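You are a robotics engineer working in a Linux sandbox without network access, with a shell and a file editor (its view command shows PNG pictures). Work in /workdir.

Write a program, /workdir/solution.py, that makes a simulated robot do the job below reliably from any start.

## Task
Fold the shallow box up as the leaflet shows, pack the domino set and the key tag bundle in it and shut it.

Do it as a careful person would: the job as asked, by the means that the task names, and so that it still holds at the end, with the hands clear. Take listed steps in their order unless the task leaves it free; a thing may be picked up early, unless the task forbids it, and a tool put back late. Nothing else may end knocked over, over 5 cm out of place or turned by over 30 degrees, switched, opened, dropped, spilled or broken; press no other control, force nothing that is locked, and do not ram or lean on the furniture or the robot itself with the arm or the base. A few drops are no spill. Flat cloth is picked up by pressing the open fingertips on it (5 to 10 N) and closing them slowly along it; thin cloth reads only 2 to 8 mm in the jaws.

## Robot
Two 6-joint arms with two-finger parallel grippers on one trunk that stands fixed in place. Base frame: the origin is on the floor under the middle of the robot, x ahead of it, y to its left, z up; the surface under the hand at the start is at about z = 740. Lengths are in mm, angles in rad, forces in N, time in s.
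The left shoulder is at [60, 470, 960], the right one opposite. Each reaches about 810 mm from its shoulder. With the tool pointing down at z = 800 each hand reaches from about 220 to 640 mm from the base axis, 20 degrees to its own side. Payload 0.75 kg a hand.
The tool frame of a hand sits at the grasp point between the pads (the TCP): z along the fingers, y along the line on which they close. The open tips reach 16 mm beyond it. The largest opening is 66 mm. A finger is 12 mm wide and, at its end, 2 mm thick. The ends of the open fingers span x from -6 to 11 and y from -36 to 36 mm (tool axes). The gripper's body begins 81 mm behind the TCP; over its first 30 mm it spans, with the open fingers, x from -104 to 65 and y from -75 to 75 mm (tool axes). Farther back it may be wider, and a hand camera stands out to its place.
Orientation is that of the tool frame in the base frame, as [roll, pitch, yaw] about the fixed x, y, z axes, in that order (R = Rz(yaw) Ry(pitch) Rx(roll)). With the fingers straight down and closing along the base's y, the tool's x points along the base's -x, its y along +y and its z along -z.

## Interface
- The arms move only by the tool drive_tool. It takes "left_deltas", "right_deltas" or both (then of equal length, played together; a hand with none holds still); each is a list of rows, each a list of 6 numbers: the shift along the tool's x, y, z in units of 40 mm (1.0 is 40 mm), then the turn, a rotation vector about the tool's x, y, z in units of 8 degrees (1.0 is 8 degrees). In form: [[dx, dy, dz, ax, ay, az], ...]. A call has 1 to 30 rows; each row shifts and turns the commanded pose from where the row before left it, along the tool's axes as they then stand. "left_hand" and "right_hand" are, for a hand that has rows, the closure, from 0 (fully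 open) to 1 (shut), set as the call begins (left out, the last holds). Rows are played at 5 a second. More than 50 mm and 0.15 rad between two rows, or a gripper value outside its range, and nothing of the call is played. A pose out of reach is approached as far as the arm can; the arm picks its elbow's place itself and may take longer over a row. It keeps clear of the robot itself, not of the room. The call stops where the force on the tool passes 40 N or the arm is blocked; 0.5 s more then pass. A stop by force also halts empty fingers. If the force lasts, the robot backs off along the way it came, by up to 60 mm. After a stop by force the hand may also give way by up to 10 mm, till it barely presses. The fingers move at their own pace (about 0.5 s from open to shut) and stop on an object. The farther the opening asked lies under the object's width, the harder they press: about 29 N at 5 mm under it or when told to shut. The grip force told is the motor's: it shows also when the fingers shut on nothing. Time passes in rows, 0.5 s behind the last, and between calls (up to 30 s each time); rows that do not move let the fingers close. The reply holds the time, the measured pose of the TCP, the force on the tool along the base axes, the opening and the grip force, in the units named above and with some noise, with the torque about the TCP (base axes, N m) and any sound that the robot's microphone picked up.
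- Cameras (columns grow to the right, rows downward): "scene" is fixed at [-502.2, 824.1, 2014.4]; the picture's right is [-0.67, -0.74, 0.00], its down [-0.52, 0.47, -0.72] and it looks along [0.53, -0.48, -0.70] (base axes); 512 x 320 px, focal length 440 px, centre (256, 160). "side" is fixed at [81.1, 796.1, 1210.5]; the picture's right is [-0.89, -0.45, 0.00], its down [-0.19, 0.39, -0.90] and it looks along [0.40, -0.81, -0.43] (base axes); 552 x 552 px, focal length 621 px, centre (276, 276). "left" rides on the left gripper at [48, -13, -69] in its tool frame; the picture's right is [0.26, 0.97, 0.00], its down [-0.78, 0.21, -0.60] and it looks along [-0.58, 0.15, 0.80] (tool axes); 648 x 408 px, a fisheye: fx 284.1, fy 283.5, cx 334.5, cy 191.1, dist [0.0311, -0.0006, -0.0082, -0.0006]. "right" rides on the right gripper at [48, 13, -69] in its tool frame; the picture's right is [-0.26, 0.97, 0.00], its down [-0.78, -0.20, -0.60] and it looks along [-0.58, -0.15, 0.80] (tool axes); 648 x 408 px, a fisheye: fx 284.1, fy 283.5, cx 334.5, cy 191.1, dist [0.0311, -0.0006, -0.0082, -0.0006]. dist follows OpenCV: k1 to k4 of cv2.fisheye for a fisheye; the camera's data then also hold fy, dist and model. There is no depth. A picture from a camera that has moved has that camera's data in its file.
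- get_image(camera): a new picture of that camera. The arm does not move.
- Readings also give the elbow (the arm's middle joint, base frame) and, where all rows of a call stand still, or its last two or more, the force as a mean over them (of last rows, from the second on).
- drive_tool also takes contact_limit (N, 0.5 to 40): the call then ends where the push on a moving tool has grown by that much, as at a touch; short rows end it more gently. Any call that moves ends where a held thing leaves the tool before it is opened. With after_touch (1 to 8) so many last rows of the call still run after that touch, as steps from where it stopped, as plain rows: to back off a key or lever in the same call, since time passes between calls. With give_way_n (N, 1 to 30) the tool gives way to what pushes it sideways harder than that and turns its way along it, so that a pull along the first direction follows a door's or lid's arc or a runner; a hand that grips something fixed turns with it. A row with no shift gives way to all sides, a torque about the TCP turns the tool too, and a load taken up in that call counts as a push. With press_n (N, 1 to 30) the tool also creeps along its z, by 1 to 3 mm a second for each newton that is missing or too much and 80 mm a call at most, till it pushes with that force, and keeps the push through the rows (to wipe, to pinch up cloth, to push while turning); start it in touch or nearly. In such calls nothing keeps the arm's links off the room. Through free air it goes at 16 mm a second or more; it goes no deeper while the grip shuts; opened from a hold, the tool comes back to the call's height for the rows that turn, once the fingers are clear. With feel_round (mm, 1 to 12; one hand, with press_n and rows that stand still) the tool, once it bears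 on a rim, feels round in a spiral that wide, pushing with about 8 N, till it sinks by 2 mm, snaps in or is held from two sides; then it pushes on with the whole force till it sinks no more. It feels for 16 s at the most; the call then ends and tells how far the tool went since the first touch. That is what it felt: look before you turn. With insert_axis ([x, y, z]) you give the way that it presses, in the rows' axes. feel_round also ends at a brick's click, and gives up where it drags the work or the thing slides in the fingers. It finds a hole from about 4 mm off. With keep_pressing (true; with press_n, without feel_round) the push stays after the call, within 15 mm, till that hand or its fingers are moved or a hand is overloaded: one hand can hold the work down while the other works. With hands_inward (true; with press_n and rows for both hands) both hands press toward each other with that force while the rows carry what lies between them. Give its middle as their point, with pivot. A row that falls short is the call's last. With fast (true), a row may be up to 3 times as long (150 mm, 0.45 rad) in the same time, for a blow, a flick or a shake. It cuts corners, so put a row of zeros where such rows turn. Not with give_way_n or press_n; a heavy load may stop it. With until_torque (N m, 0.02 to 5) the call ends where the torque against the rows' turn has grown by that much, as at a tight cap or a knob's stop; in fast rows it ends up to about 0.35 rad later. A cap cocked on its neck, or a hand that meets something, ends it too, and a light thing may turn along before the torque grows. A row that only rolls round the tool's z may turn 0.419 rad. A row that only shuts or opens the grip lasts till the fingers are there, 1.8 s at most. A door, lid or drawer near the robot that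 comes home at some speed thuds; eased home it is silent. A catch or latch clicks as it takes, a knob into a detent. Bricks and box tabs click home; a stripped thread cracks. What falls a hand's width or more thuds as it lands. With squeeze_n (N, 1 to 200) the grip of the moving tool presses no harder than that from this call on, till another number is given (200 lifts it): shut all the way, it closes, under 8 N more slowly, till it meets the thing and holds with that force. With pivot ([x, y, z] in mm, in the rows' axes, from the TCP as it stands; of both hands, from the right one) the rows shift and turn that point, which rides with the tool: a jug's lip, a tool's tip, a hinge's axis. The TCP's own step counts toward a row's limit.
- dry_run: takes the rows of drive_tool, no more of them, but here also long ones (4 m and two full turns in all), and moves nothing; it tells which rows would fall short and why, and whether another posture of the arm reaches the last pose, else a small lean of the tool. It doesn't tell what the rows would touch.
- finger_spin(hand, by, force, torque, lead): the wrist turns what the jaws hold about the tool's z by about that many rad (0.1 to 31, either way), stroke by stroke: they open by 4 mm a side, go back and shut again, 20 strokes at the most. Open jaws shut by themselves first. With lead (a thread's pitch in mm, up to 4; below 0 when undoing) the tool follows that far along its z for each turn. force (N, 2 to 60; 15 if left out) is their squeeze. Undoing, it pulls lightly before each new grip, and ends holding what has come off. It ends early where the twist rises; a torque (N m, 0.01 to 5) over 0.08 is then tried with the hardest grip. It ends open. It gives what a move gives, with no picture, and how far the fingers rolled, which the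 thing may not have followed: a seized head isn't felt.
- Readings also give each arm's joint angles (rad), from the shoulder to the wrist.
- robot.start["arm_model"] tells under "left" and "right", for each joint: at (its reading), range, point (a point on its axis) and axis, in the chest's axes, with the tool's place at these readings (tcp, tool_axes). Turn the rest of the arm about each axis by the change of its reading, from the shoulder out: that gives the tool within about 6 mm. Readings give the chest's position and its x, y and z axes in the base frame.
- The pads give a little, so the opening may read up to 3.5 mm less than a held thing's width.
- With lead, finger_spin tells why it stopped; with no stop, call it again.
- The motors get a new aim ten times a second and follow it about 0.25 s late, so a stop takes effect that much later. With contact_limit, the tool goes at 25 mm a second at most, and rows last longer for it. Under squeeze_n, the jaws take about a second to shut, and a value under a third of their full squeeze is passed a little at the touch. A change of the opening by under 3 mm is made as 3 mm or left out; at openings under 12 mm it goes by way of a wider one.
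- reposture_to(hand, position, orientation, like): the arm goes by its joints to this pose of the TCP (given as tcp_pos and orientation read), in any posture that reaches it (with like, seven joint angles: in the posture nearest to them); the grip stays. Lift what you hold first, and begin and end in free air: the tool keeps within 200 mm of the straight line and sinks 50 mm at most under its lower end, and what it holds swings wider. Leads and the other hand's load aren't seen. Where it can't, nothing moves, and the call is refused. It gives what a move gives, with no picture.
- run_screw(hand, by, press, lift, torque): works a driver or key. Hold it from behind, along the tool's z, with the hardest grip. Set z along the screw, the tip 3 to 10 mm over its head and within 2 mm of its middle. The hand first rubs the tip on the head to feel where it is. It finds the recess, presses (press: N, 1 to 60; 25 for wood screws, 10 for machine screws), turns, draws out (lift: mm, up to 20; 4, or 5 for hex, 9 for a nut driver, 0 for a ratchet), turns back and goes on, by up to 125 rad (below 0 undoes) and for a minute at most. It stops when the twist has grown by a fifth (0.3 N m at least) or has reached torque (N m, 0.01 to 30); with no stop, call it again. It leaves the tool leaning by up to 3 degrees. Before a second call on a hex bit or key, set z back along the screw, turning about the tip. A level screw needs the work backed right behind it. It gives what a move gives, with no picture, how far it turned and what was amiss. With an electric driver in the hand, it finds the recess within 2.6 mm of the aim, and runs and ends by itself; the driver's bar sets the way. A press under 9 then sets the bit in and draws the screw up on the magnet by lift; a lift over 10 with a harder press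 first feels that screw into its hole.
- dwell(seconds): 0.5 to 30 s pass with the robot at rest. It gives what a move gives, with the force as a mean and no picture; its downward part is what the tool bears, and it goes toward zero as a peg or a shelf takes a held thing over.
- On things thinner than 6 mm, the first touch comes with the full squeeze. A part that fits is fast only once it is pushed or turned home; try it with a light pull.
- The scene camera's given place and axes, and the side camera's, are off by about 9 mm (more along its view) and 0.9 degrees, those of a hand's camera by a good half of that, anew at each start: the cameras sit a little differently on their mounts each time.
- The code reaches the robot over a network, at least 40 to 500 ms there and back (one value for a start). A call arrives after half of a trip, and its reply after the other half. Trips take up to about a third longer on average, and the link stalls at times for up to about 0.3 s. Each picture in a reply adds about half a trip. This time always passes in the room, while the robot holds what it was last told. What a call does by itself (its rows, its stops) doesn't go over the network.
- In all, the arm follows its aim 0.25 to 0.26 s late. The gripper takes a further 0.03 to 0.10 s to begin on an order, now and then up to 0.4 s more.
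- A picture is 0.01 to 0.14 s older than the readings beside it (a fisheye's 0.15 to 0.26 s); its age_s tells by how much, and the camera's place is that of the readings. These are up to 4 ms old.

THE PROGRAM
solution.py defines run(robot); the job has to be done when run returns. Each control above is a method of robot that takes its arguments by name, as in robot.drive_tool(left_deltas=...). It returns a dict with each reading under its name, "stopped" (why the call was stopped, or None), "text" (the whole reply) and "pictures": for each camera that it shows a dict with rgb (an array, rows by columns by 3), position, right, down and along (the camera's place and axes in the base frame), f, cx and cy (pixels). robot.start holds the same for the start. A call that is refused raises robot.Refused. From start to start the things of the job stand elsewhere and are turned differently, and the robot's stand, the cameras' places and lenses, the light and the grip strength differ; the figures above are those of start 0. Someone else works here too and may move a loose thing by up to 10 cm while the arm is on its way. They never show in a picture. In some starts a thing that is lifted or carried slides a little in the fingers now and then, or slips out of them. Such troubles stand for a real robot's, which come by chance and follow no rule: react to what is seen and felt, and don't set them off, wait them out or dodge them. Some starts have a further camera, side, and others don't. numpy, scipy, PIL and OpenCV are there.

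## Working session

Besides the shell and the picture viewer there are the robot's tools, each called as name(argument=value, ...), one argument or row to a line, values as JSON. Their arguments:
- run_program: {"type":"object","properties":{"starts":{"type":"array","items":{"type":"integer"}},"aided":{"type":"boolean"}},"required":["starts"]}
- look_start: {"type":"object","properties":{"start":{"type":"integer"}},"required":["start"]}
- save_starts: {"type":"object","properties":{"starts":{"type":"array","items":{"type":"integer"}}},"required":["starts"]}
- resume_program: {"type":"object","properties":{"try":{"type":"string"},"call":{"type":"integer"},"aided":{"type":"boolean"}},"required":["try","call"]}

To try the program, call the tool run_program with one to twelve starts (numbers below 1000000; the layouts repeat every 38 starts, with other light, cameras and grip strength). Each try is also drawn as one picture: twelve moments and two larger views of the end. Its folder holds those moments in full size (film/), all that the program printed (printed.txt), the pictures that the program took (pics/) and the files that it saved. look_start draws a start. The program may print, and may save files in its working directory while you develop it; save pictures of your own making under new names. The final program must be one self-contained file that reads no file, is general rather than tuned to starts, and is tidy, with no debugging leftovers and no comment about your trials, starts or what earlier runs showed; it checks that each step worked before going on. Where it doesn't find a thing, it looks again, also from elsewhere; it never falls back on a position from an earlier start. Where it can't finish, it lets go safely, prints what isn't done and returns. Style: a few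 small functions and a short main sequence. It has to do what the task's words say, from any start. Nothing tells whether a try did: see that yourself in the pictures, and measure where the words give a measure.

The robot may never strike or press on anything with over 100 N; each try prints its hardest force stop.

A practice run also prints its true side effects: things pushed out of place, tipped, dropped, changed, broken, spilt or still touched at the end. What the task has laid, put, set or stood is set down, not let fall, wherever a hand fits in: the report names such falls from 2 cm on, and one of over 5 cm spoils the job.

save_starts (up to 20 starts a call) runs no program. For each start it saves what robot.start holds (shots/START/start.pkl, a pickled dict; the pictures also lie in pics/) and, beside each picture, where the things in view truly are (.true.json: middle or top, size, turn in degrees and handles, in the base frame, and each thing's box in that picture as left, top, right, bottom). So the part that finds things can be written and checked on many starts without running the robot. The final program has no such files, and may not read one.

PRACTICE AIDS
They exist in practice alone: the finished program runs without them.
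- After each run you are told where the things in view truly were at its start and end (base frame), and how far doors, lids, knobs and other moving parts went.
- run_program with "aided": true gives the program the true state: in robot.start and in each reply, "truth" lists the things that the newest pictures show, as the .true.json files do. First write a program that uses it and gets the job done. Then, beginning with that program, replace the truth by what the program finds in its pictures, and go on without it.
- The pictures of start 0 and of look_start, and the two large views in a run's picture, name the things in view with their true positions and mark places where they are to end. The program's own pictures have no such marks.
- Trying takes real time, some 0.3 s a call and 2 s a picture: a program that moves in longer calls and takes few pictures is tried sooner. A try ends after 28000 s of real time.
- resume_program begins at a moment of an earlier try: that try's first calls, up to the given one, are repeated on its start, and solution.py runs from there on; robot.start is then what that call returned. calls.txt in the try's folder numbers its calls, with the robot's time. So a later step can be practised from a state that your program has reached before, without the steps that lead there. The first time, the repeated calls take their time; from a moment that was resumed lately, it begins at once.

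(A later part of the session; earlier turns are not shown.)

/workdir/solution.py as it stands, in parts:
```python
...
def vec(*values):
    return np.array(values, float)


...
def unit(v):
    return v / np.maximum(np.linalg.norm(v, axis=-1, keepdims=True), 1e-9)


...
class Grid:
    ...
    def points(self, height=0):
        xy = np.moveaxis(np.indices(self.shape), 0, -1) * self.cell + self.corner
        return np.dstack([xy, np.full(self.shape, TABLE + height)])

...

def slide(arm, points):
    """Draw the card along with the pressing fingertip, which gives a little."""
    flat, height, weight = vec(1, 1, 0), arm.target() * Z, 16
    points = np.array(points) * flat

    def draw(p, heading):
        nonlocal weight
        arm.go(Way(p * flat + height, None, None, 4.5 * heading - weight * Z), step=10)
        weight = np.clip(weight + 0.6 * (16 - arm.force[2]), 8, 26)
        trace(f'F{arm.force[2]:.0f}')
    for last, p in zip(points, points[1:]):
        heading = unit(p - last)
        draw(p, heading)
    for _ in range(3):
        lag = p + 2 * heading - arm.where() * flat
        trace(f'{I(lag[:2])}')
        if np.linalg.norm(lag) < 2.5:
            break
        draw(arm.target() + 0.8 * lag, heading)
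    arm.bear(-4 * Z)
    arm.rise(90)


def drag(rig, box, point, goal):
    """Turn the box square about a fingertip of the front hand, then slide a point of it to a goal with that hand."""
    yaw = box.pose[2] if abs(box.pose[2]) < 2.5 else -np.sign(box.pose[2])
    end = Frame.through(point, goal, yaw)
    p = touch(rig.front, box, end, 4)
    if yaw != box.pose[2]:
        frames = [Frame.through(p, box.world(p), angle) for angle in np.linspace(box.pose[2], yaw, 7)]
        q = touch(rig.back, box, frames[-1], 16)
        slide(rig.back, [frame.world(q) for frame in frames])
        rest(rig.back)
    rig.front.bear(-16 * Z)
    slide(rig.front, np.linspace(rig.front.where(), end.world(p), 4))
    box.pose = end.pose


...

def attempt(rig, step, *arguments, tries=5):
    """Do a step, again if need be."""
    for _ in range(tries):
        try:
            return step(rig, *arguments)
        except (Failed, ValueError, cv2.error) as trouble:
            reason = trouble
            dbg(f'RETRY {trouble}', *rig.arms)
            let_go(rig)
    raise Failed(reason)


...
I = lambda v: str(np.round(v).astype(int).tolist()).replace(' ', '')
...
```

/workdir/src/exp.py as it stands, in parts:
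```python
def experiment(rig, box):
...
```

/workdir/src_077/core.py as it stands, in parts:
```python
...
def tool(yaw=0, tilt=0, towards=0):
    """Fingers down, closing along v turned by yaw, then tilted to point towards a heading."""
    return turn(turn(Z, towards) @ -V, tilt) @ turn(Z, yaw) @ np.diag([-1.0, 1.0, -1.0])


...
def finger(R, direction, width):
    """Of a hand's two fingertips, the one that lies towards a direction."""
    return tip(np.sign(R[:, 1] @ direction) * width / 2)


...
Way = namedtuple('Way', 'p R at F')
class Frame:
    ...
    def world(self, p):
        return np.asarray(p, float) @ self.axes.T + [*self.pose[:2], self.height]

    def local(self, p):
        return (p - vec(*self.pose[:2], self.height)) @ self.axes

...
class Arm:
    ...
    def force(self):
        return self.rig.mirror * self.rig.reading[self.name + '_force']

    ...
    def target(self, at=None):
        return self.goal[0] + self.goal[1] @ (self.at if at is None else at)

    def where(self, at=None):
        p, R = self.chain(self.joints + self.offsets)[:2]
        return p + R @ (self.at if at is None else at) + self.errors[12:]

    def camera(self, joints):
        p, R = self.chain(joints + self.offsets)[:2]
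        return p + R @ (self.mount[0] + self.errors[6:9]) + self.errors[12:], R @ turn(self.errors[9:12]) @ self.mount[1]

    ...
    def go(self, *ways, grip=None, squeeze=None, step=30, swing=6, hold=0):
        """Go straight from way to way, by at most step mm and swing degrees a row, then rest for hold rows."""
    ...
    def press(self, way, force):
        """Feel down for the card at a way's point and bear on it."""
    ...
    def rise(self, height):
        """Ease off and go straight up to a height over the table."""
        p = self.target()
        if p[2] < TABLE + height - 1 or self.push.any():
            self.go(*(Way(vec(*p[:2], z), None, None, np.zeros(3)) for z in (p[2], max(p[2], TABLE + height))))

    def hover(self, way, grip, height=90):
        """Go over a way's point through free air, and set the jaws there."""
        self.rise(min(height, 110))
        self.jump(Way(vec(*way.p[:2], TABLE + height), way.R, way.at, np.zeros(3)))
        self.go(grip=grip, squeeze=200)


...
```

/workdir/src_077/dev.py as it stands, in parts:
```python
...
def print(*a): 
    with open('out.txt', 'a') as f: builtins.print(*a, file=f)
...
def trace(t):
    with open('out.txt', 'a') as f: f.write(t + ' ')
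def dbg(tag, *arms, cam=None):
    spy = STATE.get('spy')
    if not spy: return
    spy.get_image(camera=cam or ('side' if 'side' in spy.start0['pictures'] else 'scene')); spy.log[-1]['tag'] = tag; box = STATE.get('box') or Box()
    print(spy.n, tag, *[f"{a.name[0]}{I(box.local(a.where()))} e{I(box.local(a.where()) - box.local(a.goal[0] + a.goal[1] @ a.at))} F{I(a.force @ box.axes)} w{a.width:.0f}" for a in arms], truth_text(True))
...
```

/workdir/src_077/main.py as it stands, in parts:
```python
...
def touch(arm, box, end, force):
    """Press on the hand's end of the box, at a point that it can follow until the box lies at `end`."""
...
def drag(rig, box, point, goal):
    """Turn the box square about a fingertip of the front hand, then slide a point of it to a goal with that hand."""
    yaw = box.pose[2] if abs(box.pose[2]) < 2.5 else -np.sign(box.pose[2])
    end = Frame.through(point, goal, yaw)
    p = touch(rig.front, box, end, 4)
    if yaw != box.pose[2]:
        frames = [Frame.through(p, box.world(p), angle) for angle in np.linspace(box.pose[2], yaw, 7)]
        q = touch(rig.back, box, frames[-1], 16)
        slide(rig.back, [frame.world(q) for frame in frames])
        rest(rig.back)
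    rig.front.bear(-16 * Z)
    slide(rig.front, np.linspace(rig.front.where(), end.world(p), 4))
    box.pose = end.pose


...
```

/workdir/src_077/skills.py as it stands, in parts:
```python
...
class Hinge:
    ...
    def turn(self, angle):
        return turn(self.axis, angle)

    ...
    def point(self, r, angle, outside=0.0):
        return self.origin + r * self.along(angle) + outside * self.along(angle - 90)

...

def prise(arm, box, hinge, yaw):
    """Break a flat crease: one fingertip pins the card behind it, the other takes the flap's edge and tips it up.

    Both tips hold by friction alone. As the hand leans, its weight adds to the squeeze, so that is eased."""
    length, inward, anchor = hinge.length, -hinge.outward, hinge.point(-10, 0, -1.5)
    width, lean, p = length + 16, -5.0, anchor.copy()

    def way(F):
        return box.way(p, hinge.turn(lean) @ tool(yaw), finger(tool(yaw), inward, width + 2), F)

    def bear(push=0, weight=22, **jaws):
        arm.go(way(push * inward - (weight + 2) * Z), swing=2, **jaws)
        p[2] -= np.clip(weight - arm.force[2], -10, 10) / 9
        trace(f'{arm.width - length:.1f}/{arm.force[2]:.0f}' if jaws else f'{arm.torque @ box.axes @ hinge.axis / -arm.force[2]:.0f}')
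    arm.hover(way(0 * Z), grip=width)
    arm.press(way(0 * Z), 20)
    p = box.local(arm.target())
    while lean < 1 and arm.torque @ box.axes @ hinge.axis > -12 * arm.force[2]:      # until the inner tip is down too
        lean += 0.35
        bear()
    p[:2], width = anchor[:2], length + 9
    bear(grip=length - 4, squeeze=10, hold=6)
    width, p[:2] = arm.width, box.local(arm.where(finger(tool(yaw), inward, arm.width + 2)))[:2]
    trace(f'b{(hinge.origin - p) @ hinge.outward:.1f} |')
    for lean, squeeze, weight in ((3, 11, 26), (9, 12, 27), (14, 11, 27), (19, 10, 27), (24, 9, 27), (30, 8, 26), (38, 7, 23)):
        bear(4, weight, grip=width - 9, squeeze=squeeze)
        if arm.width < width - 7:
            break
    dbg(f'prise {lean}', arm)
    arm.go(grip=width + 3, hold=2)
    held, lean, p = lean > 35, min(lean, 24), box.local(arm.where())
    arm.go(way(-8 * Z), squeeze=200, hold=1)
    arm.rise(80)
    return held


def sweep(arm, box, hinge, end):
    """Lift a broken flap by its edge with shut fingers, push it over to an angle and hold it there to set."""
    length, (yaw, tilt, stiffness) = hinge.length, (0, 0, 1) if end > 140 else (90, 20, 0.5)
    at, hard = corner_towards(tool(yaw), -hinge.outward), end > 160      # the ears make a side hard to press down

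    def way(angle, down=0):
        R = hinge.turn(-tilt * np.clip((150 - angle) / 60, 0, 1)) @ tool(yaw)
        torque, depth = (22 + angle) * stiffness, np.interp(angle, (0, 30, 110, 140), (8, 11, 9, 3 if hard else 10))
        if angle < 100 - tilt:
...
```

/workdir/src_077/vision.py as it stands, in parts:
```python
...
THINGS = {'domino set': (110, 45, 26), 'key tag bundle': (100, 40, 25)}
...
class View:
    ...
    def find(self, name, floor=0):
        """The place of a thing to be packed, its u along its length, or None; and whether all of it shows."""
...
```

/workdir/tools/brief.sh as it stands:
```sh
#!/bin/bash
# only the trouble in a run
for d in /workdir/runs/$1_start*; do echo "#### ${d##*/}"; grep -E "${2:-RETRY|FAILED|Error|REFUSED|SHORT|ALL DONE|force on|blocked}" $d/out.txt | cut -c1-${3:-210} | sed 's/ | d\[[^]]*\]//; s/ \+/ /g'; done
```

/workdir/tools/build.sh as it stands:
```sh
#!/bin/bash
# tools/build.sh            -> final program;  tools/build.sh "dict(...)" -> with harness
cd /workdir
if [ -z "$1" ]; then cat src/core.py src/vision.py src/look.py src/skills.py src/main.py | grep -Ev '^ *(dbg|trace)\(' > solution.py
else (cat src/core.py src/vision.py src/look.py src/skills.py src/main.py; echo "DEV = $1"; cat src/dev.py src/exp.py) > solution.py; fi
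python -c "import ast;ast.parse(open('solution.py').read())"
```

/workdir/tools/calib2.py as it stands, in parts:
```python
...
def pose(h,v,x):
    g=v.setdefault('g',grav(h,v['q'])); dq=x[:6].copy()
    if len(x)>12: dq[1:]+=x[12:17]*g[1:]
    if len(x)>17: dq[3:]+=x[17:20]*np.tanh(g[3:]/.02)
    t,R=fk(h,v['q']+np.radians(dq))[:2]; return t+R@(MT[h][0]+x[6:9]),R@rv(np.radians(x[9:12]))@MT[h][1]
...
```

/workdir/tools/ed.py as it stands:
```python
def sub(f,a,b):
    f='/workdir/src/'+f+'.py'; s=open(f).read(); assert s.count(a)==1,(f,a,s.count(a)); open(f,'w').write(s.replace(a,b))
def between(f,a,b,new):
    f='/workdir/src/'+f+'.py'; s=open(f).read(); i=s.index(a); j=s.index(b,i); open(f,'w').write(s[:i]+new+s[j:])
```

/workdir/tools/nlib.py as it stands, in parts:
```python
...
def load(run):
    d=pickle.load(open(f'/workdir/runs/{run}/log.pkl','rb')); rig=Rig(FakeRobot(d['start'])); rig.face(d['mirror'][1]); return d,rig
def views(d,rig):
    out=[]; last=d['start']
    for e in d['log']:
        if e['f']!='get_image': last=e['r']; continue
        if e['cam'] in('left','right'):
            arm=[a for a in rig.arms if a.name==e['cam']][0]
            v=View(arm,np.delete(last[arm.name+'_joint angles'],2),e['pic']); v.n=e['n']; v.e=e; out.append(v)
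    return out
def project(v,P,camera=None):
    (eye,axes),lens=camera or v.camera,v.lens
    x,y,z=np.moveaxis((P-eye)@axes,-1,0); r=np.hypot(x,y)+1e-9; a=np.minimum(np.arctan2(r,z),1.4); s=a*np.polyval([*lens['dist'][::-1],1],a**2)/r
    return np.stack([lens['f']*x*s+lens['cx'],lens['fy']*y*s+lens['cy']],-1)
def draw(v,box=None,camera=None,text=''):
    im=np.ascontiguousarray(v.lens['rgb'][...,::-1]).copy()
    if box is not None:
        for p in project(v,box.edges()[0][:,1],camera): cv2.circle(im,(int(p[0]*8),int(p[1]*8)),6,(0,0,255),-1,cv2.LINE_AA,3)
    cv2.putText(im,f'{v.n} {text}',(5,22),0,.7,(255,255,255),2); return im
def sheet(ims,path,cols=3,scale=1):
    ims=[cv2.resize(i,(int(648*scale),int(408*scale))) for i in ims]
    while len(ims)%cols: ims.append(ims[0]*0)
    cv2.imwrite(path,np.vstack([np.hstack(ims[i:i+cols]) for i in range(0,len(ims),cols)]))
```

```bash
cd /workdir; cat tools/ed.py
python - <<'EOF'
exec(open('tools/ed.py').read())
between('skills', "def prise(", "def sweep(", '''def prise(arm, box, hinge, yaw):
    """Break a flat crease: one fingertip pins the card behind it, the other takes the flap's edge and tips it up.

    Both tips hold by friction alone, and the outer one only if it reaches right down to the table."""
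    length, inward, anchor = hinge.length, -hinge.outward, hinge.point(-10, 0, -1.5)
    width, lean, p = length + 16, -5.0, anchor.copy()

    def way(F):
        return box.way(p, hinge.turn(lean) @ tool(yaw), finger(tool(yaw), inward, width + 2), F)

    def bear(push=0, weight=22, **jaws):
        arm.go(way(push * inward - (weight + 2) * Z), swing=2, **jaws)
        p[2] -= np.clip(weight - arm.force[2], -10, 5) / 10
        trace(f'{arm.width - length:.1f}/{arm.force[2]:.0f}' if jaws else f'{arm.torque @ box.axes @ hinge.axis / -arm.force[2]:.0f}')

    def rock(step):
        """Lean until the weight is on the inner tip or, leaning back, until the outer one shares it."""
        nonlocal lean
        while -7 < lean < 1 and (arm.torque @ box.axes @ hinge.axis + 12 * arm.force[2]) * step > 0:
            lean += step
            bear()
    arm.hover(way(0 * Z), grip=width)
    arm.press(way(0 * Z), 20)
    p = box.local(arm.target())
    rock(0.35)
    p[:2], width = anchor[:2], length + 9
    bear(grip=length - 4, squeeze=10, hold=6)
    width, p[:2] = arm.width, box.local(arm.where(finger(tool(yaw), inward, arm.width + 2)))[:2]
    bear(grip=width + 1, hold=3)
    rock(-0.3)
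    bear(4, 20, grip=width - 4, squeeze=12, hold=5)
    width = arm.width
    trace(f'b{(hinge.origin - box.local(arm.where(finger(tool(yaw), inward, arm.width + 2)))) @ hinge.outward:.1f} |')
    for lean, squeeze, weight in ((3, 11, 25), (9, 11, 26), (14, 11, 27), (19, 10, 27), (24, 9, 27), (30, 8, 26), (38, 7, 23)):
        bear(4, weight, grip=width - 9, squeeze=squeeze)
        if arm.width < width - 7.5:
            break
    dbg(f'prise {lean}', arm)
    held, lean, p = lean > 35, min(lean, 24), box.local(arm.where())
    arm.go(Way(arm.where(), None, None, -15 * Z), grip=width + 3, hold=2)
    arm.go(way(-8 * Z), squeeze=200, hold=1)
    arm.rise(80)
    return held


''')
sub('main', "p = touch(rig.front, box, end, 4)", "p = touch(rig.front, box, end, 10)")
open('src/exp.py','w').write('def experiment(rig, box): pass\n')
EOF
sed -n '/^def prise/,/^def sweep/p' src/skills.py | tail -9; tools/build.sh "dict(resume='075', tries=4, skip=(5,6,7,8,9,10), stop=14)"
```

```text
def sub(f,a,b):
    f='/workdir/src/'+f+'.py'; s=open(f).read(); assert s.count(a)==1,(f,a,s.count(a)); open(f,'w').write(s.replace(a,b))
def between(f,a,b,new):
    f='/workdir/src/'+f+'.py'; s=open(f).read(); i=s.index(a); j=s.index(b,i); open(f,'w').write(s[:i]+new+s[j:])
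    dbg(f'prise {lean}', arm)
    held, lean, p = lean > 35, min(lean, 24), box.local(arm.where())
    arm.go(Way(arm.where(), None, None, -15 * Z), grip=width + 3, hold=2)
    arm.go(way(-8 * Z), squeeze=200, hold=1)
    arm.rise(80)
    return held


def sweep(arm, box, hinge, end):
```

resume_program(
  try="075_start9",
  call=152,
  aided=true,
)

```text
start 9: the program ran to its end; ended at 664 s after 436 calls; force stops 0; side effects: none; picture: runs/080_start9/film.png
truly, at the start (base frame, mm): shallow box middle [395.0, 96.0, 741.0], turned -148.0 degrees; domino set middle [441.0, -310.0, 753.0], turned -174.0 degrees; shallow box inside top [396.0, 94.0, 743.0], turned -148.0 degrees; key tag bundle middle [579.0, 340.0, 752.0], turned 68.0 degrees; shallow box right back ear middle [365.0, -48.0, 741.0], turned to 0.0 degrees (shut 90.0, open 0.0); shallow box right lid wing middle [429.0, -132.0, 741.0], turned to 0.0 degrees (shut 90.0, open 0.0); shallow box front wall middle [339.0, 187.0, 741.0], turned to -0.0 degrees (shut 90.0, open 0.0); shallow box right side middle [308.0, 42.0, 741.0], turned to -0.0 degrees (shut 90.0, open 0.0); shallow box wall top middle [324.0, 211.0, 741.0], turned to -0.0 degrees (shut 90.0, open 0.0); shallow box back wall middle [451.0, 5.0, 741.0], turned to -0.0 degrees (shut 90.0, open 0.0); shallow box left front ear middle [425.0, 241.0, 741.0], turned to -0.0 degrees (shut 90.0, open 0.0); shallow box inner wall middle [309.0, 235.0, 741.0], turned to 0.0 degrees (shut 90.0, open 0.0); shallow box lid middle [505.0, -81.0, 741.0], turned to 0.0 degrees (shut 90.0, open 0.0); shallow box left side middle [481.0, 149.0, 741.0], turned to -0.0 degrees (shut 90.0, open 0.0); shallow box right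 front ear middle [252.0, 134.0, 741.0], turned to -0.0 degrees (shut 90.0, open 0.0); shallow box left back ear middle [537.0, 59.0, 741.0], turned to 0.0 degrees (shut 90.0, open 0.0)
truly, at the end (base frame, mm): shallow box middle [409.0, 78.0, 742.0], turned 180.0 degrees; domino set middle [441.0, -430.0, 753.0], turned -180.0 degrees; shallow box inside top [409.0, 76.0, 743.0], turned 180.0 degrees; key tag bundle middle [444.0, 432.0, 752.0], turned 0.0 degrees; shallow box right lid wing middle [319.0, -134.0, 747.0], turned to 18.0 degrees (shut 90.0, open 0.0); shallow box lid middle [409.0, -130.0, 741.0], turned to 0.0 degrees (shut 90.0, open 0.0); shallow box lid flap middle [409.0, -226.0, 748.0], turned to 18.2 degrees (shut 90.0, open 0.0); shallow box right back ear middle [309.0, -28.0, 748.0], turned to 0.0 degrees (shut 90.0, open 0.0); shallow box back wall middle [409.0, -29.0, 741.0], turned to 0.0 degrees (shut 90.0, open 0.0); shallow box left lid wing middle [499.0, -134.0, 748.0], turned to 20.2 degrees (shut 90.0, open 0.0); shallow box left back ear middle [509.0, -28.0, 750.0], turned to 0.0 degrees (shut 90.0, open 0.0); shallow box right side middle [309.0, 78.0, 749.0], turned to 16.1 degrees (shut 90.0, open 0.0); shallow box left side middle [510.0, 78.0, 750.0], turned to 19.0 degrees (shut 90.0, open 0.0); shallow box inner wall middle [409.0, 240.0, 748.0], turned to 14.8 degrees (shut 90.0, open 0.0); shallow box right front ear middle [309.0, 185.0, 748.0], turned to 0.0 degrees (shut 90.0, open 0.0); shallow box wall top middle [409.0, 213.0, 741.0], turned to 0.0 degrees (shut 90.0, open 0.0)
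truly, parts that move: shallow box right back ear turns from 90 (shut) to 0 (open) degrees: 0 at the start, 0 to 0 on the way, 0 at the end; shallow box right lid wing turns from 90 (shut) to 0 (open) degrees: 0 at the start, 0 to 44.8 on the way, 18 at the end; shallow box front wall turns from 90 (shut) to 0 (open) degrees: -0 at the start, -0.2 to -0 on the way, 0 at the end; shallow box right side turns from 90 (shut) to 0 (open) degrees: -0 at the start, -0 to 41.9 on the way, 16.1 at the end; shallow box wall top turns from 90 (shut) to 0 (open) degrees: -0 at the start, -0.1 to 0.9 on the way, 0 at the end; shallow box back wall turns from 90 (shut) to 0 (open) degrees: -0 at the start, -0.1 to -0 on the way, 0 at the end; shallow box left front ear turns from 90 (shut) to 0 (open) degrees: -0 at the start, -0 to -0 on the way, 0 at the end; shallow box inner wall turns from 90 (shut) to 0 (open) degrees: 0 at the start, -0.1 to 39.5 on the way, 14.8 at the end
-23 -28 -16 33 8.6/21 10.2/12 23 -22 6.7/10 b5.2 | 5.6/26 5.4/24 4.9/26 4.7/25 4.5/26 4.0/26 3.3/23 580 prise 38 r[-3,276,5] e[-1,0,-1] F[5,7,23] w44  LF45
588 at [405.6 -77 0.2] flap=18 | d[-1.4 1.6 -0.1] LF18
real 436
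```

```bash
cd /workdir; cat runs/080_start9/out.txt | cut -c1-220
```

```text
resume (np.float64(0.0), '075_start9', 152)
== 2 loosen s+ 152
156 at [392.6 -96.4 -31.7] | d[-0.4 0.2 -0] 
F10 F12 F13 F13 F14 F15 [-10,-12] F25 [-10,-12] F15 [3,4] F12 F16 F20 F15 [3,0] F17 [0,2] 199 at [414.1 -96.9 -13.2] | d[-0.8 -0.3 -0.5] 
F8 F12 F12 F14 F14 F15 [-8,-9] F17 [-7,-9] F21 [-8,-8] F14 F19 F11 F16 [-4,4] F15 [-3,3] F23 [-4,4] F12 243 at [416.1 -99.2 -4.4] | d[-0.9 -0.6 0.2] 
-27 -27 -27 -28 -29 27 7.7/12 10.7/21 7.7/20 b7.2 | 7.5/19 7.0/18 6.8/22 6.3/23 5.9/22 5.2/22 3.8/20 268 prise 38 l[66,-58,3] e[-2,-1,2] F[7,1,20] w54  LS46
276 at [414.8 -99.3 -5.8] s+=19 | d[-0.1 0.3 -0.2] LS19
== 3 loosen s- 276
F9 F11 F12 F15 F15 F15 [-6,-4] F14 [-3,-4] F23 [-3,-5] F16 F17 F11 F22 [0,0] 322 at [409.4 -97.9 -1.7] | d[-0.5 -0.3 -0.1] 
-31 -28 -26 -30 37 7.5/20 9.3/10 32 7 5.4/11 b4.7 | 1.5/26 1.5/25 1.0/26 0.8/26 0.8/25 0.3/25 -0.1/23 347 prise 38 l[-70,-64,2] e[-2,-4,-2] F[-9,3,23] w50  RS42
355 at [410.2 -97.7 -0.6] s-=18 | d[0.2 -0.1 0] RS16
== 4 loosen inner 355
-25 -26 -27 35 7.4/26 8.8/10 -8 4.9/8 b2.2 | -0.2/22 -0.4/24 -0.4/24 -0.6/25 -0.6/25 -0.9/24 -1.1/23 381 prise 38 l[-5,-132,2] e[-3,0,-3] F[5,-7,23] w46  IW40
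389 at [412.1 -92.6 -2.2] inner=14 | d[-0.9 0 -0.6] IW15
== 11 loosen w+ 389
F18 F10 F22 [-2,3] F8 [15,-12] F23 [17,-15] F18 419 at [393 -61.6 -3.7] | d[-1 1 -0.1] 
F14 F10 F11 F14 F14 F15 [-4,-3] F15 [-3,-3] F15 [-3,-3] F16 F20 F17 F19 [0,1] 461 at [419.1 -74.2 -0.9] | d[-0.9 0.4 -0.3] 
F10 F13 F14 [0,2] 482 at [407 -76.7 -1.2] | d[-1 0.9 -0.6] 
-21 -25 -26 -24 -22 -21 3 34 8.6/15 15.5/25 20 -3 7.7/18 b7.8 | 7.2/19 6.8/19 6.3/21 6.3/24 5.6/24 4.9/24 3.8/18 510 prise 38 r[60,234,6] e[-3,0,2] F[8,-3,18] w45  LLW47
518 at [406.4 -76.8 -0] w+=21 | d[-0.6 0.8 -0.4] LLW20
== 12 loosen w- 518
-23 -24 28 7.7/22 11.1/10 17 2 5.2/14 b4.1 | 3.6/29 3.3/28 3.1/27 2.6/26 2.4/26 1.9/27 1.5/23 545 prise 38 r[-66,238,4] e[-3,0,-1] F[-7,-4,23] w43  RLW45
553 at [405.3 -75.5 -0] w-=22 | d[-0.7 1.1 -0.4] RLW18
== 13 loosen flap 553
-23 -28 -16 33 8.6/21 10.2/12 23 -22 6.7/10 b5.2 | 5.6/26 5.4/24 4.9/26 4.7/25 4.5/26 4.0/26 3.3/23 580 prise 38 r[-3,276,5] e[-1,0,-1] F[5,7,23] w44  LF45
588 at [405.6 -77 0.2] flap=18 | d[-1.4 1.6 -0.1] LF18
real 436
```

```bash
cd /workdir
python - <<'EOF'
exec(open('tools/ed.py').read())
sub('skills', '''    width, p[:2] = arm.width, box.local(arm.where(finger(tool(yaw), inward, arm.width + 2)))[:2]
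    bear(grip=width + 1, hold=3)
    rock(-0.3)
    bear(4, 20, grip=width - 4, squeeze=12, hold=5)
    width = arm.width
    trace(f'b{(hinge.origin - box.local(arm.where(finger(tool(yaw), inward, arm.width + 2)))) @ hinge.outward:.1f} |')
    for lean, squeeze, weight in ((3, 11, 25), (9, 11, 26), (14, 11, 27), (19, 10, 27), (24, 9, 27), (30, 8, 26), (38, 7, 23)):
        bear(4, weight, grip=width - 9, squeeze=squeeze)
        if arm.width < width - 7.5:
            break
''', '''    width = arm.width
    bear(grip=width + 1, hold=3)
    rock(-0.3)
    bear(4, 23, grip=width - 4, squeeze=10, hold=5)
    width, p[:2] = arm.width, box.local(arm.where(finger(tool(yaw), inward, arm.width + 2)))[:2]
    trace(f'b{(hinge.origin - p) @ hinge.outward:.1f} |')
    for lean, squeeze, weight in ((3, 9, 25), (9, 10, 26), (14, 10, 27), (19, 9, 27), (24, 9, 27), (30, 8, 26), (38, 7, 23)):
        bear(4, weight, grip=length - 3.5, squeeze=squeeze)
        if arm.width < length - 2.5:
            break
''')
between('main', "def slide(", "def drag(", '''def slide(arm, points):
    """Draw the card along with the pressing fingertip, which gives a little."""
    flat, height, weight = vec(1, 1, 0), arm.target() * Z, 16
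    for last, p in zip(points, points[1:]):
        heading = unit((p - last) * flat)
        arm.go(Way(p * flat + height + 2 * heading, None, None, 4.5 * heading - weight * Z), step=10)
        weight = np.clip(weight + 0.7 * (16 - arm.force[2]), 8, 26)
        trace(f'F{arm.force[2]:.0f}')
    trace(f'{I((p - arm.where())[:2])}')
    arm.bear(-4 * Z)
    arm.rise(90)


''')
sub('main', "def attempt(rig, step, *arguments, tries=5)", "def attempt(rig, step, *arguments, tries=6)")
EOF
tools/build.sh "dict(tries=5)"; python -c "import ast;ast.parse(open('solution.py').read())"
```

```text
(no output)
```

run_program(
  starts=[13,1,12],
  aided=true,
)

```text
start 13: the program ran to its end; ended at 533 s after 543 calls; force stops 0; side effects: none; picture: runs/081_start13/film.png
truly, at the start (base frame, mm): shallow box middle [425.0, -68.0, 741.0], turned -10.0 degrees; domino set middle [697.0, -288.0, 753.0], turned -147.0 degrees; shallow box inside top [425.0, -66.0, 743.0], turned -10.0 degrees; key tag bundle middle [586.0, 337.0, 752.0], turned -77.0 degrees
truly, at the end (base frame, mm): shallow box middle [425.0, -68.0, 741.0], turned -10.0 degrees; domino set middle [697.0, -288.0, 753.0], turned -147.0 degrees; shallow box inside top [425.0, -66.0, 743.0], turned -10.0 degrees; key tag bundle middle [586.0, 337.0, 752.0], turned -77.0 degrees; shallow box inner wall middle [396.0, -229.0, 741.0], turned to 0.0 degrees (shut 90.0, open 0.0); shallow box wall top middle [401.0, -201.0, 741.0], turned to -0.0 degrees (shut 90.0, open 0.0); shallow box lid flap middle [480.0, 232.0, 741.0], turned to 0.0 degrees (shut 90.0, open 0.0); shallow box left lid wing middle [373.0, 156.0, 741.0], turned to 0.0 degrees (shut 90.0, open 0.0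); shallow box left front ear middle [306.0, -156.0, 741.0], turned to -0.0 degrees (shut 90.0, open 0.0); shallow box front wall middle [406.0, -173.0, 741.0], turned to -0.0 degrees (shut 90.0, open 0.0); shallow box right front ear middle [506.0, -192.0, 741.0], turned to -0.0 degrees (shut 90.0, open 0.0); shallow box lid middle [462.0, 137.0, 741.0], turned to 0.0 degrees (shut 90.0, open 0.0); shallow box left back ear middle [344.0, 55.0, 741.0], turned to 0.0 degrees (shut 90.0, open 0.0); shallow box left side middle [325.0, -50.0, 741.0], turned to -0.0 degrees (shut 90.0, open 0.0); shallow box right lid wing middle [553.0, 124.0, 741.0], turned to 0.0 degrees (shut 90.0, open 0.0)
truly, parts that move: shallow box inner wall turns from 90 (shut) to 0 (open) degrees: 0 at the start, 0 to 0 on the way, 0 at the end; shallow box wall top turns from 90 (shut) to 0 (open) degrees: -0 at the start, -0 to -0 on the way, -0 at the end; shallow box left front ear turns from 90 (shut) to 0 (open) degrees: -0 at the start, -0 to -0 on the way, -0 at the end; shallow box front wall turns from 90 (shut) to 0 (open) degrees: -0 at the start, -0 to -0 on the way, -0 at the end; shallow box right front ear turns from 90 (shut) to 0 (open) degrees: -0 at the start, -0 to -0 on the way, -0 at the end; shallow box left side turns from 90 (shut) to 0 (open) degrees: -0 at the start, -0 to -0 on the way, -0 at the end; shallow box lid flap turns from 90 (shut) to 0 (open) degrees: 0 at the start, 0 to 0 on the way, 0 at the end; shallow box left lid wing turns from 90 (shut) to 0 (open) degrees: 0 at the start, 0 to 0 on the way, 0 at the end
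FAILED 542 the domino set was not found
543 failed r[-54,-351,249] e[2,0,-1] F[1,0,1] w66 l[-192,437,250] e[2,0,0] F[2,0,2] w66  
real 312

start 1: the program ran to its end; ended at 1333 s after 946 calls; force stops 0; side effects: none; picture: runs/081_start1/film.png
truly, at the start (base frame, mm): shallow box middle [442.0, -202.0, 741.0], turned 9.0 degrees; domino set middle [521.0, -442.0, 753.0], turned 25.0 degrees; shallow box inside top [442.0, -201.0, 743.0], turned 9.0 degrees; key tag bundle middle [576.0, 280.0, 752.0], turned 99.0 degrees; shallow box inner wall middle [467.0, -363.0, 741.0], turned to 0.0 degrees (shut 90.0, open 0.0); shallow box wall top middle [463.0, -336.0, 741.0], turned to -0.0 degrees (shut 90.0, open 0.0); shallow box left lid wing middle [319.0, -7.0, 741.0], turned to 0.0 degrees (shut 90.0, open 0.0); shallow box front wall middle [459.0, -308.0, 741.0], turned to -0.0 degrees (shut 90.0, open 0.0); shallow box lid flap middle [395.0, 99.0, 741.0], turned to 0.0 degrees (shut 90.0, open 0.0); shallow box left front ear middle [358.0, -324.0, 741.0], turned to -0.0 degrees (shut 90.0, open 0.0); shallow box lid middle [410.0, 4.0, 741.0], turned to 0.0 degrees (shut 90.0, open 0.0); shallow box right lid wing middle [500.0, 21.0, 741.0], turned to 0.0 degrees (shut 90.0, open 0.0); shallow box right front ear middle [559.0, -293.0, 741.0], turned to -0.0 degrees (shut 90.0, open 0.0); shallow box left back ear middle [325.0, -113.0, 741.0], turned to 0.0 degrees (shut 90.0, open 0.0); shallow box back wall middle [426.0, -97.0, 741.0], turned to -0.0 degrees (shut 90.0, open 0.0); shallow box left side middle [342.0, -218.0, 741.0], turned to -0.0 degrees (shut 90.0, open 0.0)
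truly, at the end (base frame, mm): shallow box middle [413.0, -15.0, 741.0], turned 1.0 degrees; domino set middle [412.0, -40.0, 756.0], turned 2.0 degrees; shallow box inside top [413.0, -14.0, 743.0], turned 1.0 degrees; key tag bundle middle [413.0, 20.0, 755.0], turned -178.0 degrees; shallow box wall top middle [415.0, -94.0, 792.0], turned to 88.3 degrees (shut 90.0, open 0.0); shallow box front wall middle [415.0, -97.0, 767.0], turned to 89.4 degrees (shut 90.0, open 0.0); shallow box inner wall middle [415.0, -90.0, 767.0], turned to 90.9 degrees (shut 90.0, open 0.0); shallow box lid flap middle [415.0, -86.0, 764.0], turned to 85.5 degrees (shut 90.0, open 0.0); shallow box left back ear middle [363.0, 61.0, 767.0], turned to 91.6 degrees (shut 90.0, open 0.0); shallow box back wall middle [411.0, 67.0, 767.0], turned to 88.1 degrees (shut 90.0, open 0.0)
truly, parts that move: shallow box inner wall turns from 90 (shut) to 0 (open) degrees: 0 at the start, 0 to 109 on the way, 90.9 at the end; shallow box wall top turns from 90 (shut) to 0 (open) degrees: -0 at the start, -0 to 98.1 on the way, 88.3 at the end; shallow box left lid wing turns from 90 (shut) to 0 (open) degrees: 0 at the start, 0 to 163.4 on the way, 97.5 at the end; shallow box front wall turns from 90 (shut) to 0 (open) degrees: -0 at the start, -0.1 to 90.5 on the way, 89.4 at the end; shallow box lid flap turns from 90 (shut) to 0 (open) degrees: 0 at the start, 0 to 112.8 on the way, 85.5 at the end; shallow box left front ear turns from 90 (shut) to 0 (open) degrees: -0 at the start, -77.9 to 146.9 on the way, 89.6 at the end; shallow box lid turns from 90 (shut) to 0 (open) degrees: 0 at the start, -0.2 to 94.4 on the way, 94.4 at the end; shallow box right lid wing turns from 90 (shut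) to 0 (open) degrees: 0 at the start, 0 to 168.8 on the way, 100.4 at the end
945 at [414.4 -17.5 1.3] back=83 lid=94 | d[1.6 -0.9 0.4] 
ALL DONE
real 1117

start 12: the program ran to its end; ended at 1609 s after 1123 calls; force stops 0; side effects: none; picture: runs/081_start12/film.png
truly, at the start (base frame, mm): shallow box middle [455.0, 91.0, 741.0], turned 139.0 degrees; domino set middle [597.0, -294.0, 753.0], turned -140.0 degrees; shallow box inside top [454.0, 90.0, 743.0], turned 139.0 degrees; key tag bundle middle [428.0, 387.0, 752.0], turned -150.0 degrees; shallow box lid middle [319.0, -67.0, 741.0], turned to -0.0 degrees (shut 90.0, open 0.0); shallow box right front ear middle [448.0, 239.0, 741.0], turned to -0.0 degrees (shut 90.0, open 0.0); shallow box left lid wing middle [387.0, -129.0, 741.0], turned to 0.0 degrees (shut 90.0, open 0.0); shallow box back wall middle [385.0, 10.0, 741.0], turned to -0.0 degrees (shut 90.0, open 0.0); shallow box lid flap middle [256.0, -141.0, 741.0], turned to -0.0 degrees (shut 90.0, open 0.0); shallow box right lid wing middle [248.0, -10.0, 741.0], turned to 0.0 degrees (shut 90.0, open 0.0); shallow box left back ear middle [463.0, -56.0, 741.0], turned to 0.0 degrees (shut 90.0, open 0.0); shallow box right side middle [378.0, 157.0, 741.0], turned to 0.0 degrees (shut 90.0, open 0.0); shallow box right back ear middle [309.0, 76.0, 741.0], turned to 0.0 degrees (shut 90.0, open 0.0); shallow box front wall middle [524.0, 172.0, 741.0], turned to -0.0 degrees (shut 90.0, open 0.0); shallow box wall top middle [543.0, 194.0, 741.0], turned to -0.0 degrees (shut 90.0, open 0.0); shallow box inner wall middle [561.0, 215.0, 741.0], turned to 0.0 degrees (shut 90.0, open 0.0)
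truly, at the end (base frame, mm): shallow box inside top [399.0, 20.0, 743.0], turned -178.0 degrees; shallow box wall top middle [395.0, 100.0, 792.0], turned to 87.5 degrees (shut 90.0, open 0.0); shallow box front wall middle [395.0, 104.0, 767.0], turned to 89.4 degrees (shut 90.0, open 0.0); shallow box inner wall middle [396.0, 97.0, 767.0], turned to 91.7 degrees (shut 90.0, open 0.0); shallow box lid flap middle [396.0, 92.0, 766.0], turned to 85.6 degrees (shut 90.0, open 0.0); shallow box right back ear middle [354.0, -57.0, 767.0], turned to 91.8 degrees (shut 90.0, open 0.0); shallow box back wall middle [402.0, -60.0, 767.0], turned to 87.8 degrees (shut 90.0, open 0.0); shallow box right side middle [322.0, 19.0, 767.0], turned to 89.8 degrees (shut 90.0, open 0.0); shallow box lid middle [399.0, 15.0, 789.0], turned to 94.2 degrees (shut 90.0, open 0.0); shallow box right lid wing middle [329.0, 15.0, 770.0], turned to 96.3 degrees (shut 90.0, open 0.0)
truly, parts that move: shallow box lid turns from 90 (shut) to 0 (open) degrees: -0 at the start, -0.5 to 94.2 on the way, 94.2 at the end; shallow box right front ear turns from 90 (shut) to 0 (open) degrees: -0 at the start, -77.3 to 145.7 on the way, 89.6 at the end; shallow box left lid wing turns from 90 (shut) to 0 (open) degrees: 0 at the start, 0 to 168.7 on the way, 100.5 at the end; shallow box back wall turns from 90 (shut) to 0 (open) degrees: -0 at the start, -0.1 to 90.9 on the way, 87.8 at the end; shallow box lid flap turns from 90 (shut) to 0 (open) degrees: -0 at the start, -0 to 112.1 on the way, 85.6 at the end; shallow box right lid wing turns from 90 (shut) to 0 (open) degrees: 0 at the start, 0 to 161.2 on the way, 96.3 at the end; shallow box left back ear turns from 90 (shut) to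 0 (open) degrees: 0 at the start, -78.9 to 172 on the way, 91.9 at the end; shallow box right side turns from 90 (shut) to 0 (open) degrees: 0 at the start, -0.2 to 160.5 on the way, 89.8 at the end
1122 at [406.5 -24.1 -1.9] back=86 lid=92 | d[-1.8 -2.6 0.2] lid94
ALL DONE
real 1327
```

```bash
cd /workdir; tools/brief.sh 081; grep -h " prise " runs/081_*/out.txt | cut -c1-200
```

```text
#### 081_start1
549 RETRY the flap slipped off the finger r[-114,-326,250] e[0,0,0] F[0,0,-1] w0 l[-60,235,137] e[1,0,-3] F[1,-3,0] w66 
785 RETRY the domino set has slipped out of the hand r[-5,-22,94] e[0,0,0] F[-1,-3,0] w0 l[-91,417,249] e[1,0,-1] F[2,0,1] w66 
ALL DONE
#### 081_start12
553 RETRY the flap slipped off the finger l[-59,-50,141] e[0,1,1] F[0,0,0] w66 r[-52,235,137] e[2,0,-3] F[1,-1,-1] w66 
ALL DONE
#### 081_start13
160 RETRY the domino set was not found r[-54,-350,249] e[2,1,-1] F[1,0,0] w66 l[-190,436,249] e[4,-1,-1] F[1,0,0] w66 
241 RETRY the domino set was not found r[-54,-350,250] e[2,1,0] F[2,0,0] w66 l[-191,436,249] e[4,-1,-1] F[3,0,1] w66 
340 RETRY the domino set was not found r[-54,-350,250] e[2,1,0] F[1,0,0] w66 l[-190,436,250] e[4,-1,0] F[2,0,1] w66 
439 RETRY the domino set was not found r[-54,-350,250] e[3,1,0] F[2,1,1] w66 l[-191,436,250] e[3,-1,0] F[1,0,1] w66 
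538 RETRY the domino set was not found r[-54,-350,249] e[3,1,-1] F[2,1,-1] w66 l[-191,437,250] e[4,0,0] F[2,-1,0] w66 
FAILED 542 the domino set was not found
-27 -31 -29 -30 13 9.5/15 11.6/20 -24 8.9/26 b9.5 | 8.5/17 7.8/19 7.6/22 7.0/24 6.4/26 5.9/24 4.2/19 216 prise 38 r[63,-59,4] e[-4,0,2] F[7,0,19] w54  RS46
-26 -30 -25 -29 -29 -11 38 8.5/25 8.9/21 29 -1 7.0/26 b8.4 | 6.4/20 6.1/20 5.7/24 5.3/22 4.7/24 4.3/24 -5.9/18 254 prise 38 r[-63,-64,2] e[5,-3,-4] F[-3,5,18] w44  LS14
-26 -24 -0 23 9.1/22 10.1/22 1 8.8/25 b10.3 | 8.2/22 8.0/20 7.6/22 7.4/25 7.0/25 6.7/25 5.3/22 289 prise 38 r[-4,-126,4] e[-2,2,-1] F[5,-6,22] w52  IW29 WT14
-21 -29 -24 -25 -24 33 8.5/15 9.6/17 -17 7.5/32 b9.8 | 7.0/16 6.6/19 6.4/21 6.0/21 5.4/22 4.7/23 -6.5/17 501 prise 38 l[55,236,-2] e[-7,0,-1] F[6,-1,17] w35  RLW15
-25 -23 -24 7 33 6.4/23 7.3/25 22 22 22 -26 4.5/21 b5.5 | 4.1/23 3.7/22 3.5/24 3.3/24 3.0/25 -2.9/22 540 prise 30 l[-63,240,0] e[3,1,-2] F[-4,-7,22] w38  LLW9
-24 -26 -24 31 7.5/24 8.9/23 24 -25 6.2/24 b8.4 | 5.6/22 5.2/21 4.9/24 4.5/24 3.9/24 3.3/24 1.8/20 581 prise 38 l[-63,241,1] e[1,2,-2] F[-5,-5,20] w43  LLW55
-22 -24 -23 -10 36 7.7/23 8.2/23 24 25 -25 6.1/19 b6.7 | 5.4/23 5.0/25 4.8/25 4.4/24 4.2/24 3.7/26 2.9/24 621 prise 38 l[-2,277,1] e[-1,-1,-1] F[4,6,24] w43  LF44
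-29 -32 -29 -27 -33 3 38 9.2/16 9.2/19 14 12 9.1/30 b9.8 | 8.6/15 8.3/20 7.8/21 7.5/22 6.8/25 6.0/22 4.8/19 234 prise 38 l[63,-60,3] e[-4,-1,2] F[8,2,19] w55  LS46
8.0/25 8.0/24 17 16 14 22 17 21 21 7.2/19 b9.8 | 6.8/24 6.4/27 6.0/26 5.6/27 4.9/27 4.4/26 3.3/23 294 prise 38 l[-64,-60,3] e[3,0,0] F[-5,6,23] w53  RS48
-25 -28 -27 10 34 10.3/23 10.3/25 15 15 -15 8.1/25 b7.3 | 6.2/23 6.0/23 5.7/23 5.5/25 5.4/24 5.1/24 4.4/23 354 prise 38 l[-5,-130,2] e[-2,1,-1] F[6,-7,23] w52  IW28 WT14
-25 -28 -22 -30 -23 8 9 35 7.0/16 7.0/17 21 22 11 7.0/28 b8.9 | 6.9/17 6.4/19 6.1/24 5.7/24 5.3/23 -5.0/23 544 prise 30 r[58,236,0] e[-5,0,1] F[5,-1,23] w36  LLW10
-24 -33 -23 -25 -28 -20 34 8.0/16 8.0/16 1 8.0/27 b9.3 | 7.5/17 7.0/21 6.5/25 5.9/22 5.3/25 4.5/24 2.4/20 611 prise 38 r[59,236,2] e[-4,-2,2] F[7,-2,20] w44  LLW57
9.7/28 9.7/23 13 14 13 13 17 19 16 9.4/18 b9.9 | 9.1/27 8.6/27 8.1/28 7.7/26 7.2/26 6.4/26 4.9/24 715 prise 38 r[-61,237,0] e[1,1,0] F[-5,-6,24] w46  RLW52
-22 -22 -26 -17 11 32 8.4/20 8.2/20 18 4 7.3/18 b7.4 | 7.0/22 6.6/22 6.3/24 5.8/23 5.5/24 5.0/23 3.4/23 796 prise 38 r[-2,277,1] e[-1,0,-1] F[5,5,23] w44  LF44
```

```bash
cd /workdir; cat tools/nlib.py; head -5 runs/081_start13/out.txt; python - <<'EOF'
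exec(open('/workdir/tools/nlib.py').read())
d,rig=load('081_start13')
print([(e['n'],e['f'][:3]) for e in d['log'] if 55<e['n']<161 and e['f'] in('get_image',)])
EOF
```

```text
# offline access to the new program and its logs
import pickle, numpy as np, cv2, sys
src=''.join(open(f'/workdir/src/{n}.py').read() for n in ('core','vision','look','skills','main'))
exec(compile(src,'prog','exec'))
np.set_printoptions(suppress=True, linewidth=220, precision=2)
def dbg(*a,**k): pass
trace=dbg; I=lambda v:str(np.round(v).astype(int).tolist()).replace(' ','')
class FakeRobot:
    class Refused(Exception): pass
    def __init__(s,start): s.start=start
def load(run):
    d=pickle.load(open(f'/workdir/runs/{run}/log.pkl','rb')); rig=Rig(FakeRobot(d['start'])); rig.face(d['mirror'][1]); return d,rig
def views(d,rig):
    out=[]; last=d['start']
    for e in d['log']:
        if e['f']!='get_image': last=e['r']; continue
        if e['cam'] in('left','right'):
            arm=[a for a in rig.arms if a.name==e['cam']][0]
            v=View(arm,np.delete(last[arm.name+'_joint angles'],2),e['pic']); v.n=e['n']; v.e=e; out.append(v)
    return out
def project(v,P,camera=None):
    (eye,axes),lens=camera or v.camera,v.lens
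    x,y,z=np.moveaxis((P-eye)@axes,-1,0); r=np.hypot(x,y)+1e-9; a=np.minimum(np.arctan2(r,z),1.4); s=a*np.polyval([*lens['dist'][::-1],1],a**2)/r
    return np.stack([lens['f']*x*s+lens['cx'],lens['fy']*y*s+lens['cy']],-1)
def draw(v,box=None,camera=None,text=''):
    im=np.ascontiguousarray(v.lens['rgb'][...,::-1]).copy()
    if box is not None:
        for p in project(v,box.edges()[0][:,1],camera): cv2.circle(im,(int(p[0]*8),int(p[1]*8)),6,(0,0,255),-1,cv2.LINE_AA,3)
    cv2.putText(im,f'{v.n} {text}',(5,22),0,.7,(255,255,255),2); return im
def sheet(ims,path,cols=3,scale=1):
    ims=[cv2.resize(i,(int(648*scale),int(408*scale))) for i in ims]
    while len(ims)%cols: ims.append(ims[0]*0)
    cv2.imwrite(path,np.vstack([np.hstack(ims[i:i+cols]) for i in range(0,len(ims),cols)]))
cal 12 of 17 miss 0.28 0.73 [425.2 -64.4 -10.1] [0.3 0.5 -0.2 0.5 -1.4 -3.8] [0.3 -0.1 0.2 -2.8 0.9 -1.1]
cal 19 of 17 miss 0.33 0.9 [426.1 -63.9 -9.9] [0.3 -0.2 0.2 0.5 -1.5 -4] [0.2 -0 0.1 -2.8 0.9 -1]
edge 304.0 flip 1.0
== 0 lay_ready domino set 65
160 RETRY the domino set was not found r[-54,-350,249] e[2,1,-1] F[1,0,0] w66 l[-190,436,249] e[4,-1,-1] F[1,0,0] w66  
[(56, 'get'), (59, 'get'), (62, 'get'), (65, 'get'), (69, 'get'), (73, 'get'), (77, 'get'), (82, 'get'), (86, 'get'), (92, 'get'), (97, 'get'), (101, 'get'), (105, 'get'), (110, 'get'), (114, 'get'), (120, 'get'), (125, 'get'), (130, 'get'), (135, 'get'), (139, 'get'), (143, 'get'), (148, 'get'), (152, 'get'), (158, 'get'), (160, 'get')]
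```

```bash
cd /workdir; python - <<'EOF'
exec(open('/workdir/tools/nlib.py').read())
d,rig=load('081_start13')
V_=[v for v in views(d,rig) if 68<=v.n<=158]
ims=[]
for v in V_:
    for a in rig.arms: a.errors=v.e['arms'][a.name]['errors']
    if v.arm is not rig.front: continue
    pl,wh=v.find('domino set')
    im=draw(v,text=f'{None if not pl else pl.pose.round()} {wh}')
    im[v.colours['domino set']]=(0,255,0)
    ims.append(im); print(v.n,v.camera[0].round(),None if not pl else pl.pose.round(),wh)
sheet(ims[:6],'v/a.png',3,0.7)
EOF
```

```text
69 [ 338. -368. 1036.] [ 704. -280.   34.] False
73 [ 594. -321.  902.] [ 703. -279.   34.] False
77 [ 594. -320.  902.] [ 704. -279.   34.] False
82 [ 573. -331.  922.] [ 705. -279.   34.] False
86 [ 595. -323.  902.] [ 703. -280.   34.] False
97 [ 478. -319. 1040.] [ 704. -280.   34.] False
101 [ 594. -321.  902.] [ 704. -279.   34.] False
105 [ 595. -321.  902.] [ 705. -278.   34.] False
110 [ 575. -330.  922.] [ 703. -279.   34.] False
114 [ 594. -325.  902.] [ 705. -280.   34.] False
125 [ 458. -487. 1039.] None False
135 [ 308. -168. 1038.] [ 701. -278.   35.] False
139 [ 594. -323.  902.] [ 705. -279.   34.] False
143 [ 596. -321.  903.] [ 706. -278.   34.] False
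148 [ 576. -330.  922.] [ 703. -279.   34.] False
152 [ 594. -323.  902.] [ 705. -279.   34.] False
```

View /workdir/v/a.png

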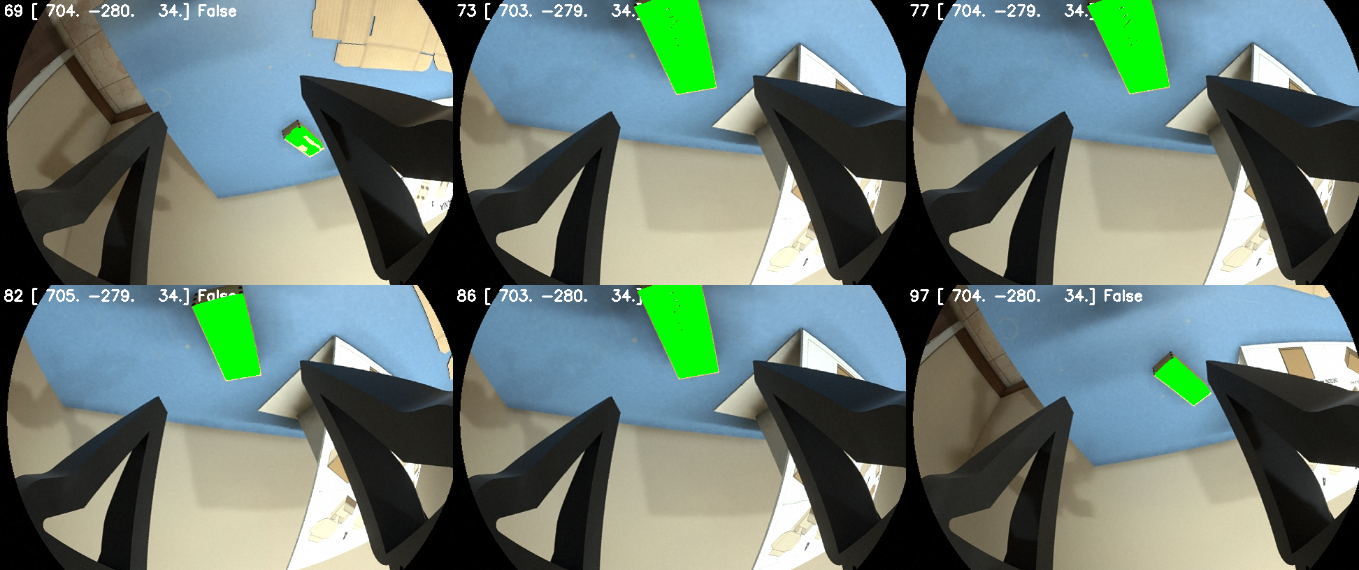

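```bash
cd /workdir; python - <<'EOF'
exec(open('/workdir/tools/nlib.py').read())
ims=[]
for run,ns in (('081_start13',(69,82)),('081_start1',None),('081_start12',None)):
    d,rig=load(run)
    for v in views(d,rig):
        for a in rig.arms: a.errors=v.e['arms'][a.name]['errors']
        if ns and v.n not in ns: continue
        if not ns and not (60<v.n<150 or 770<v.n<860 or 940<v.n<1050): continue
        for name in THINGS:
            m=v.colours[name]
            pl,wh=v.find(name)
            if pl and (ns or wh and np.linalg.norm(v.camera[0]-pl.world(0*Z))<230):
                c=project(v,pl.world(13*Z)).astype(int); im=cv2.copyMakeBorder(np.ascontiguousarray(v.lens['rgb'][...,::-1]),150,150,150,150,0)
                r=60 if v.n==69 and ns else 120
                im=cv2.resize(im[c[1]+150-r:c[1]+150+r,c[0]+150-r:c[0]+150+r],(240,240)); cv2.putText(im,f'{run[9:]}:{v.n}',(3,16),0,.5,(255,255,255),1); ims.append(im)
ims=ims[:15]
while len(ims)%5: ims.append(ims[0]*0)
cv2.imwrite('v/a.png',np.vstack([np.hstack(ims[i:i+5]) for i in range(0,len(ims),5)]))
EOF
```

```text
(no output)
```

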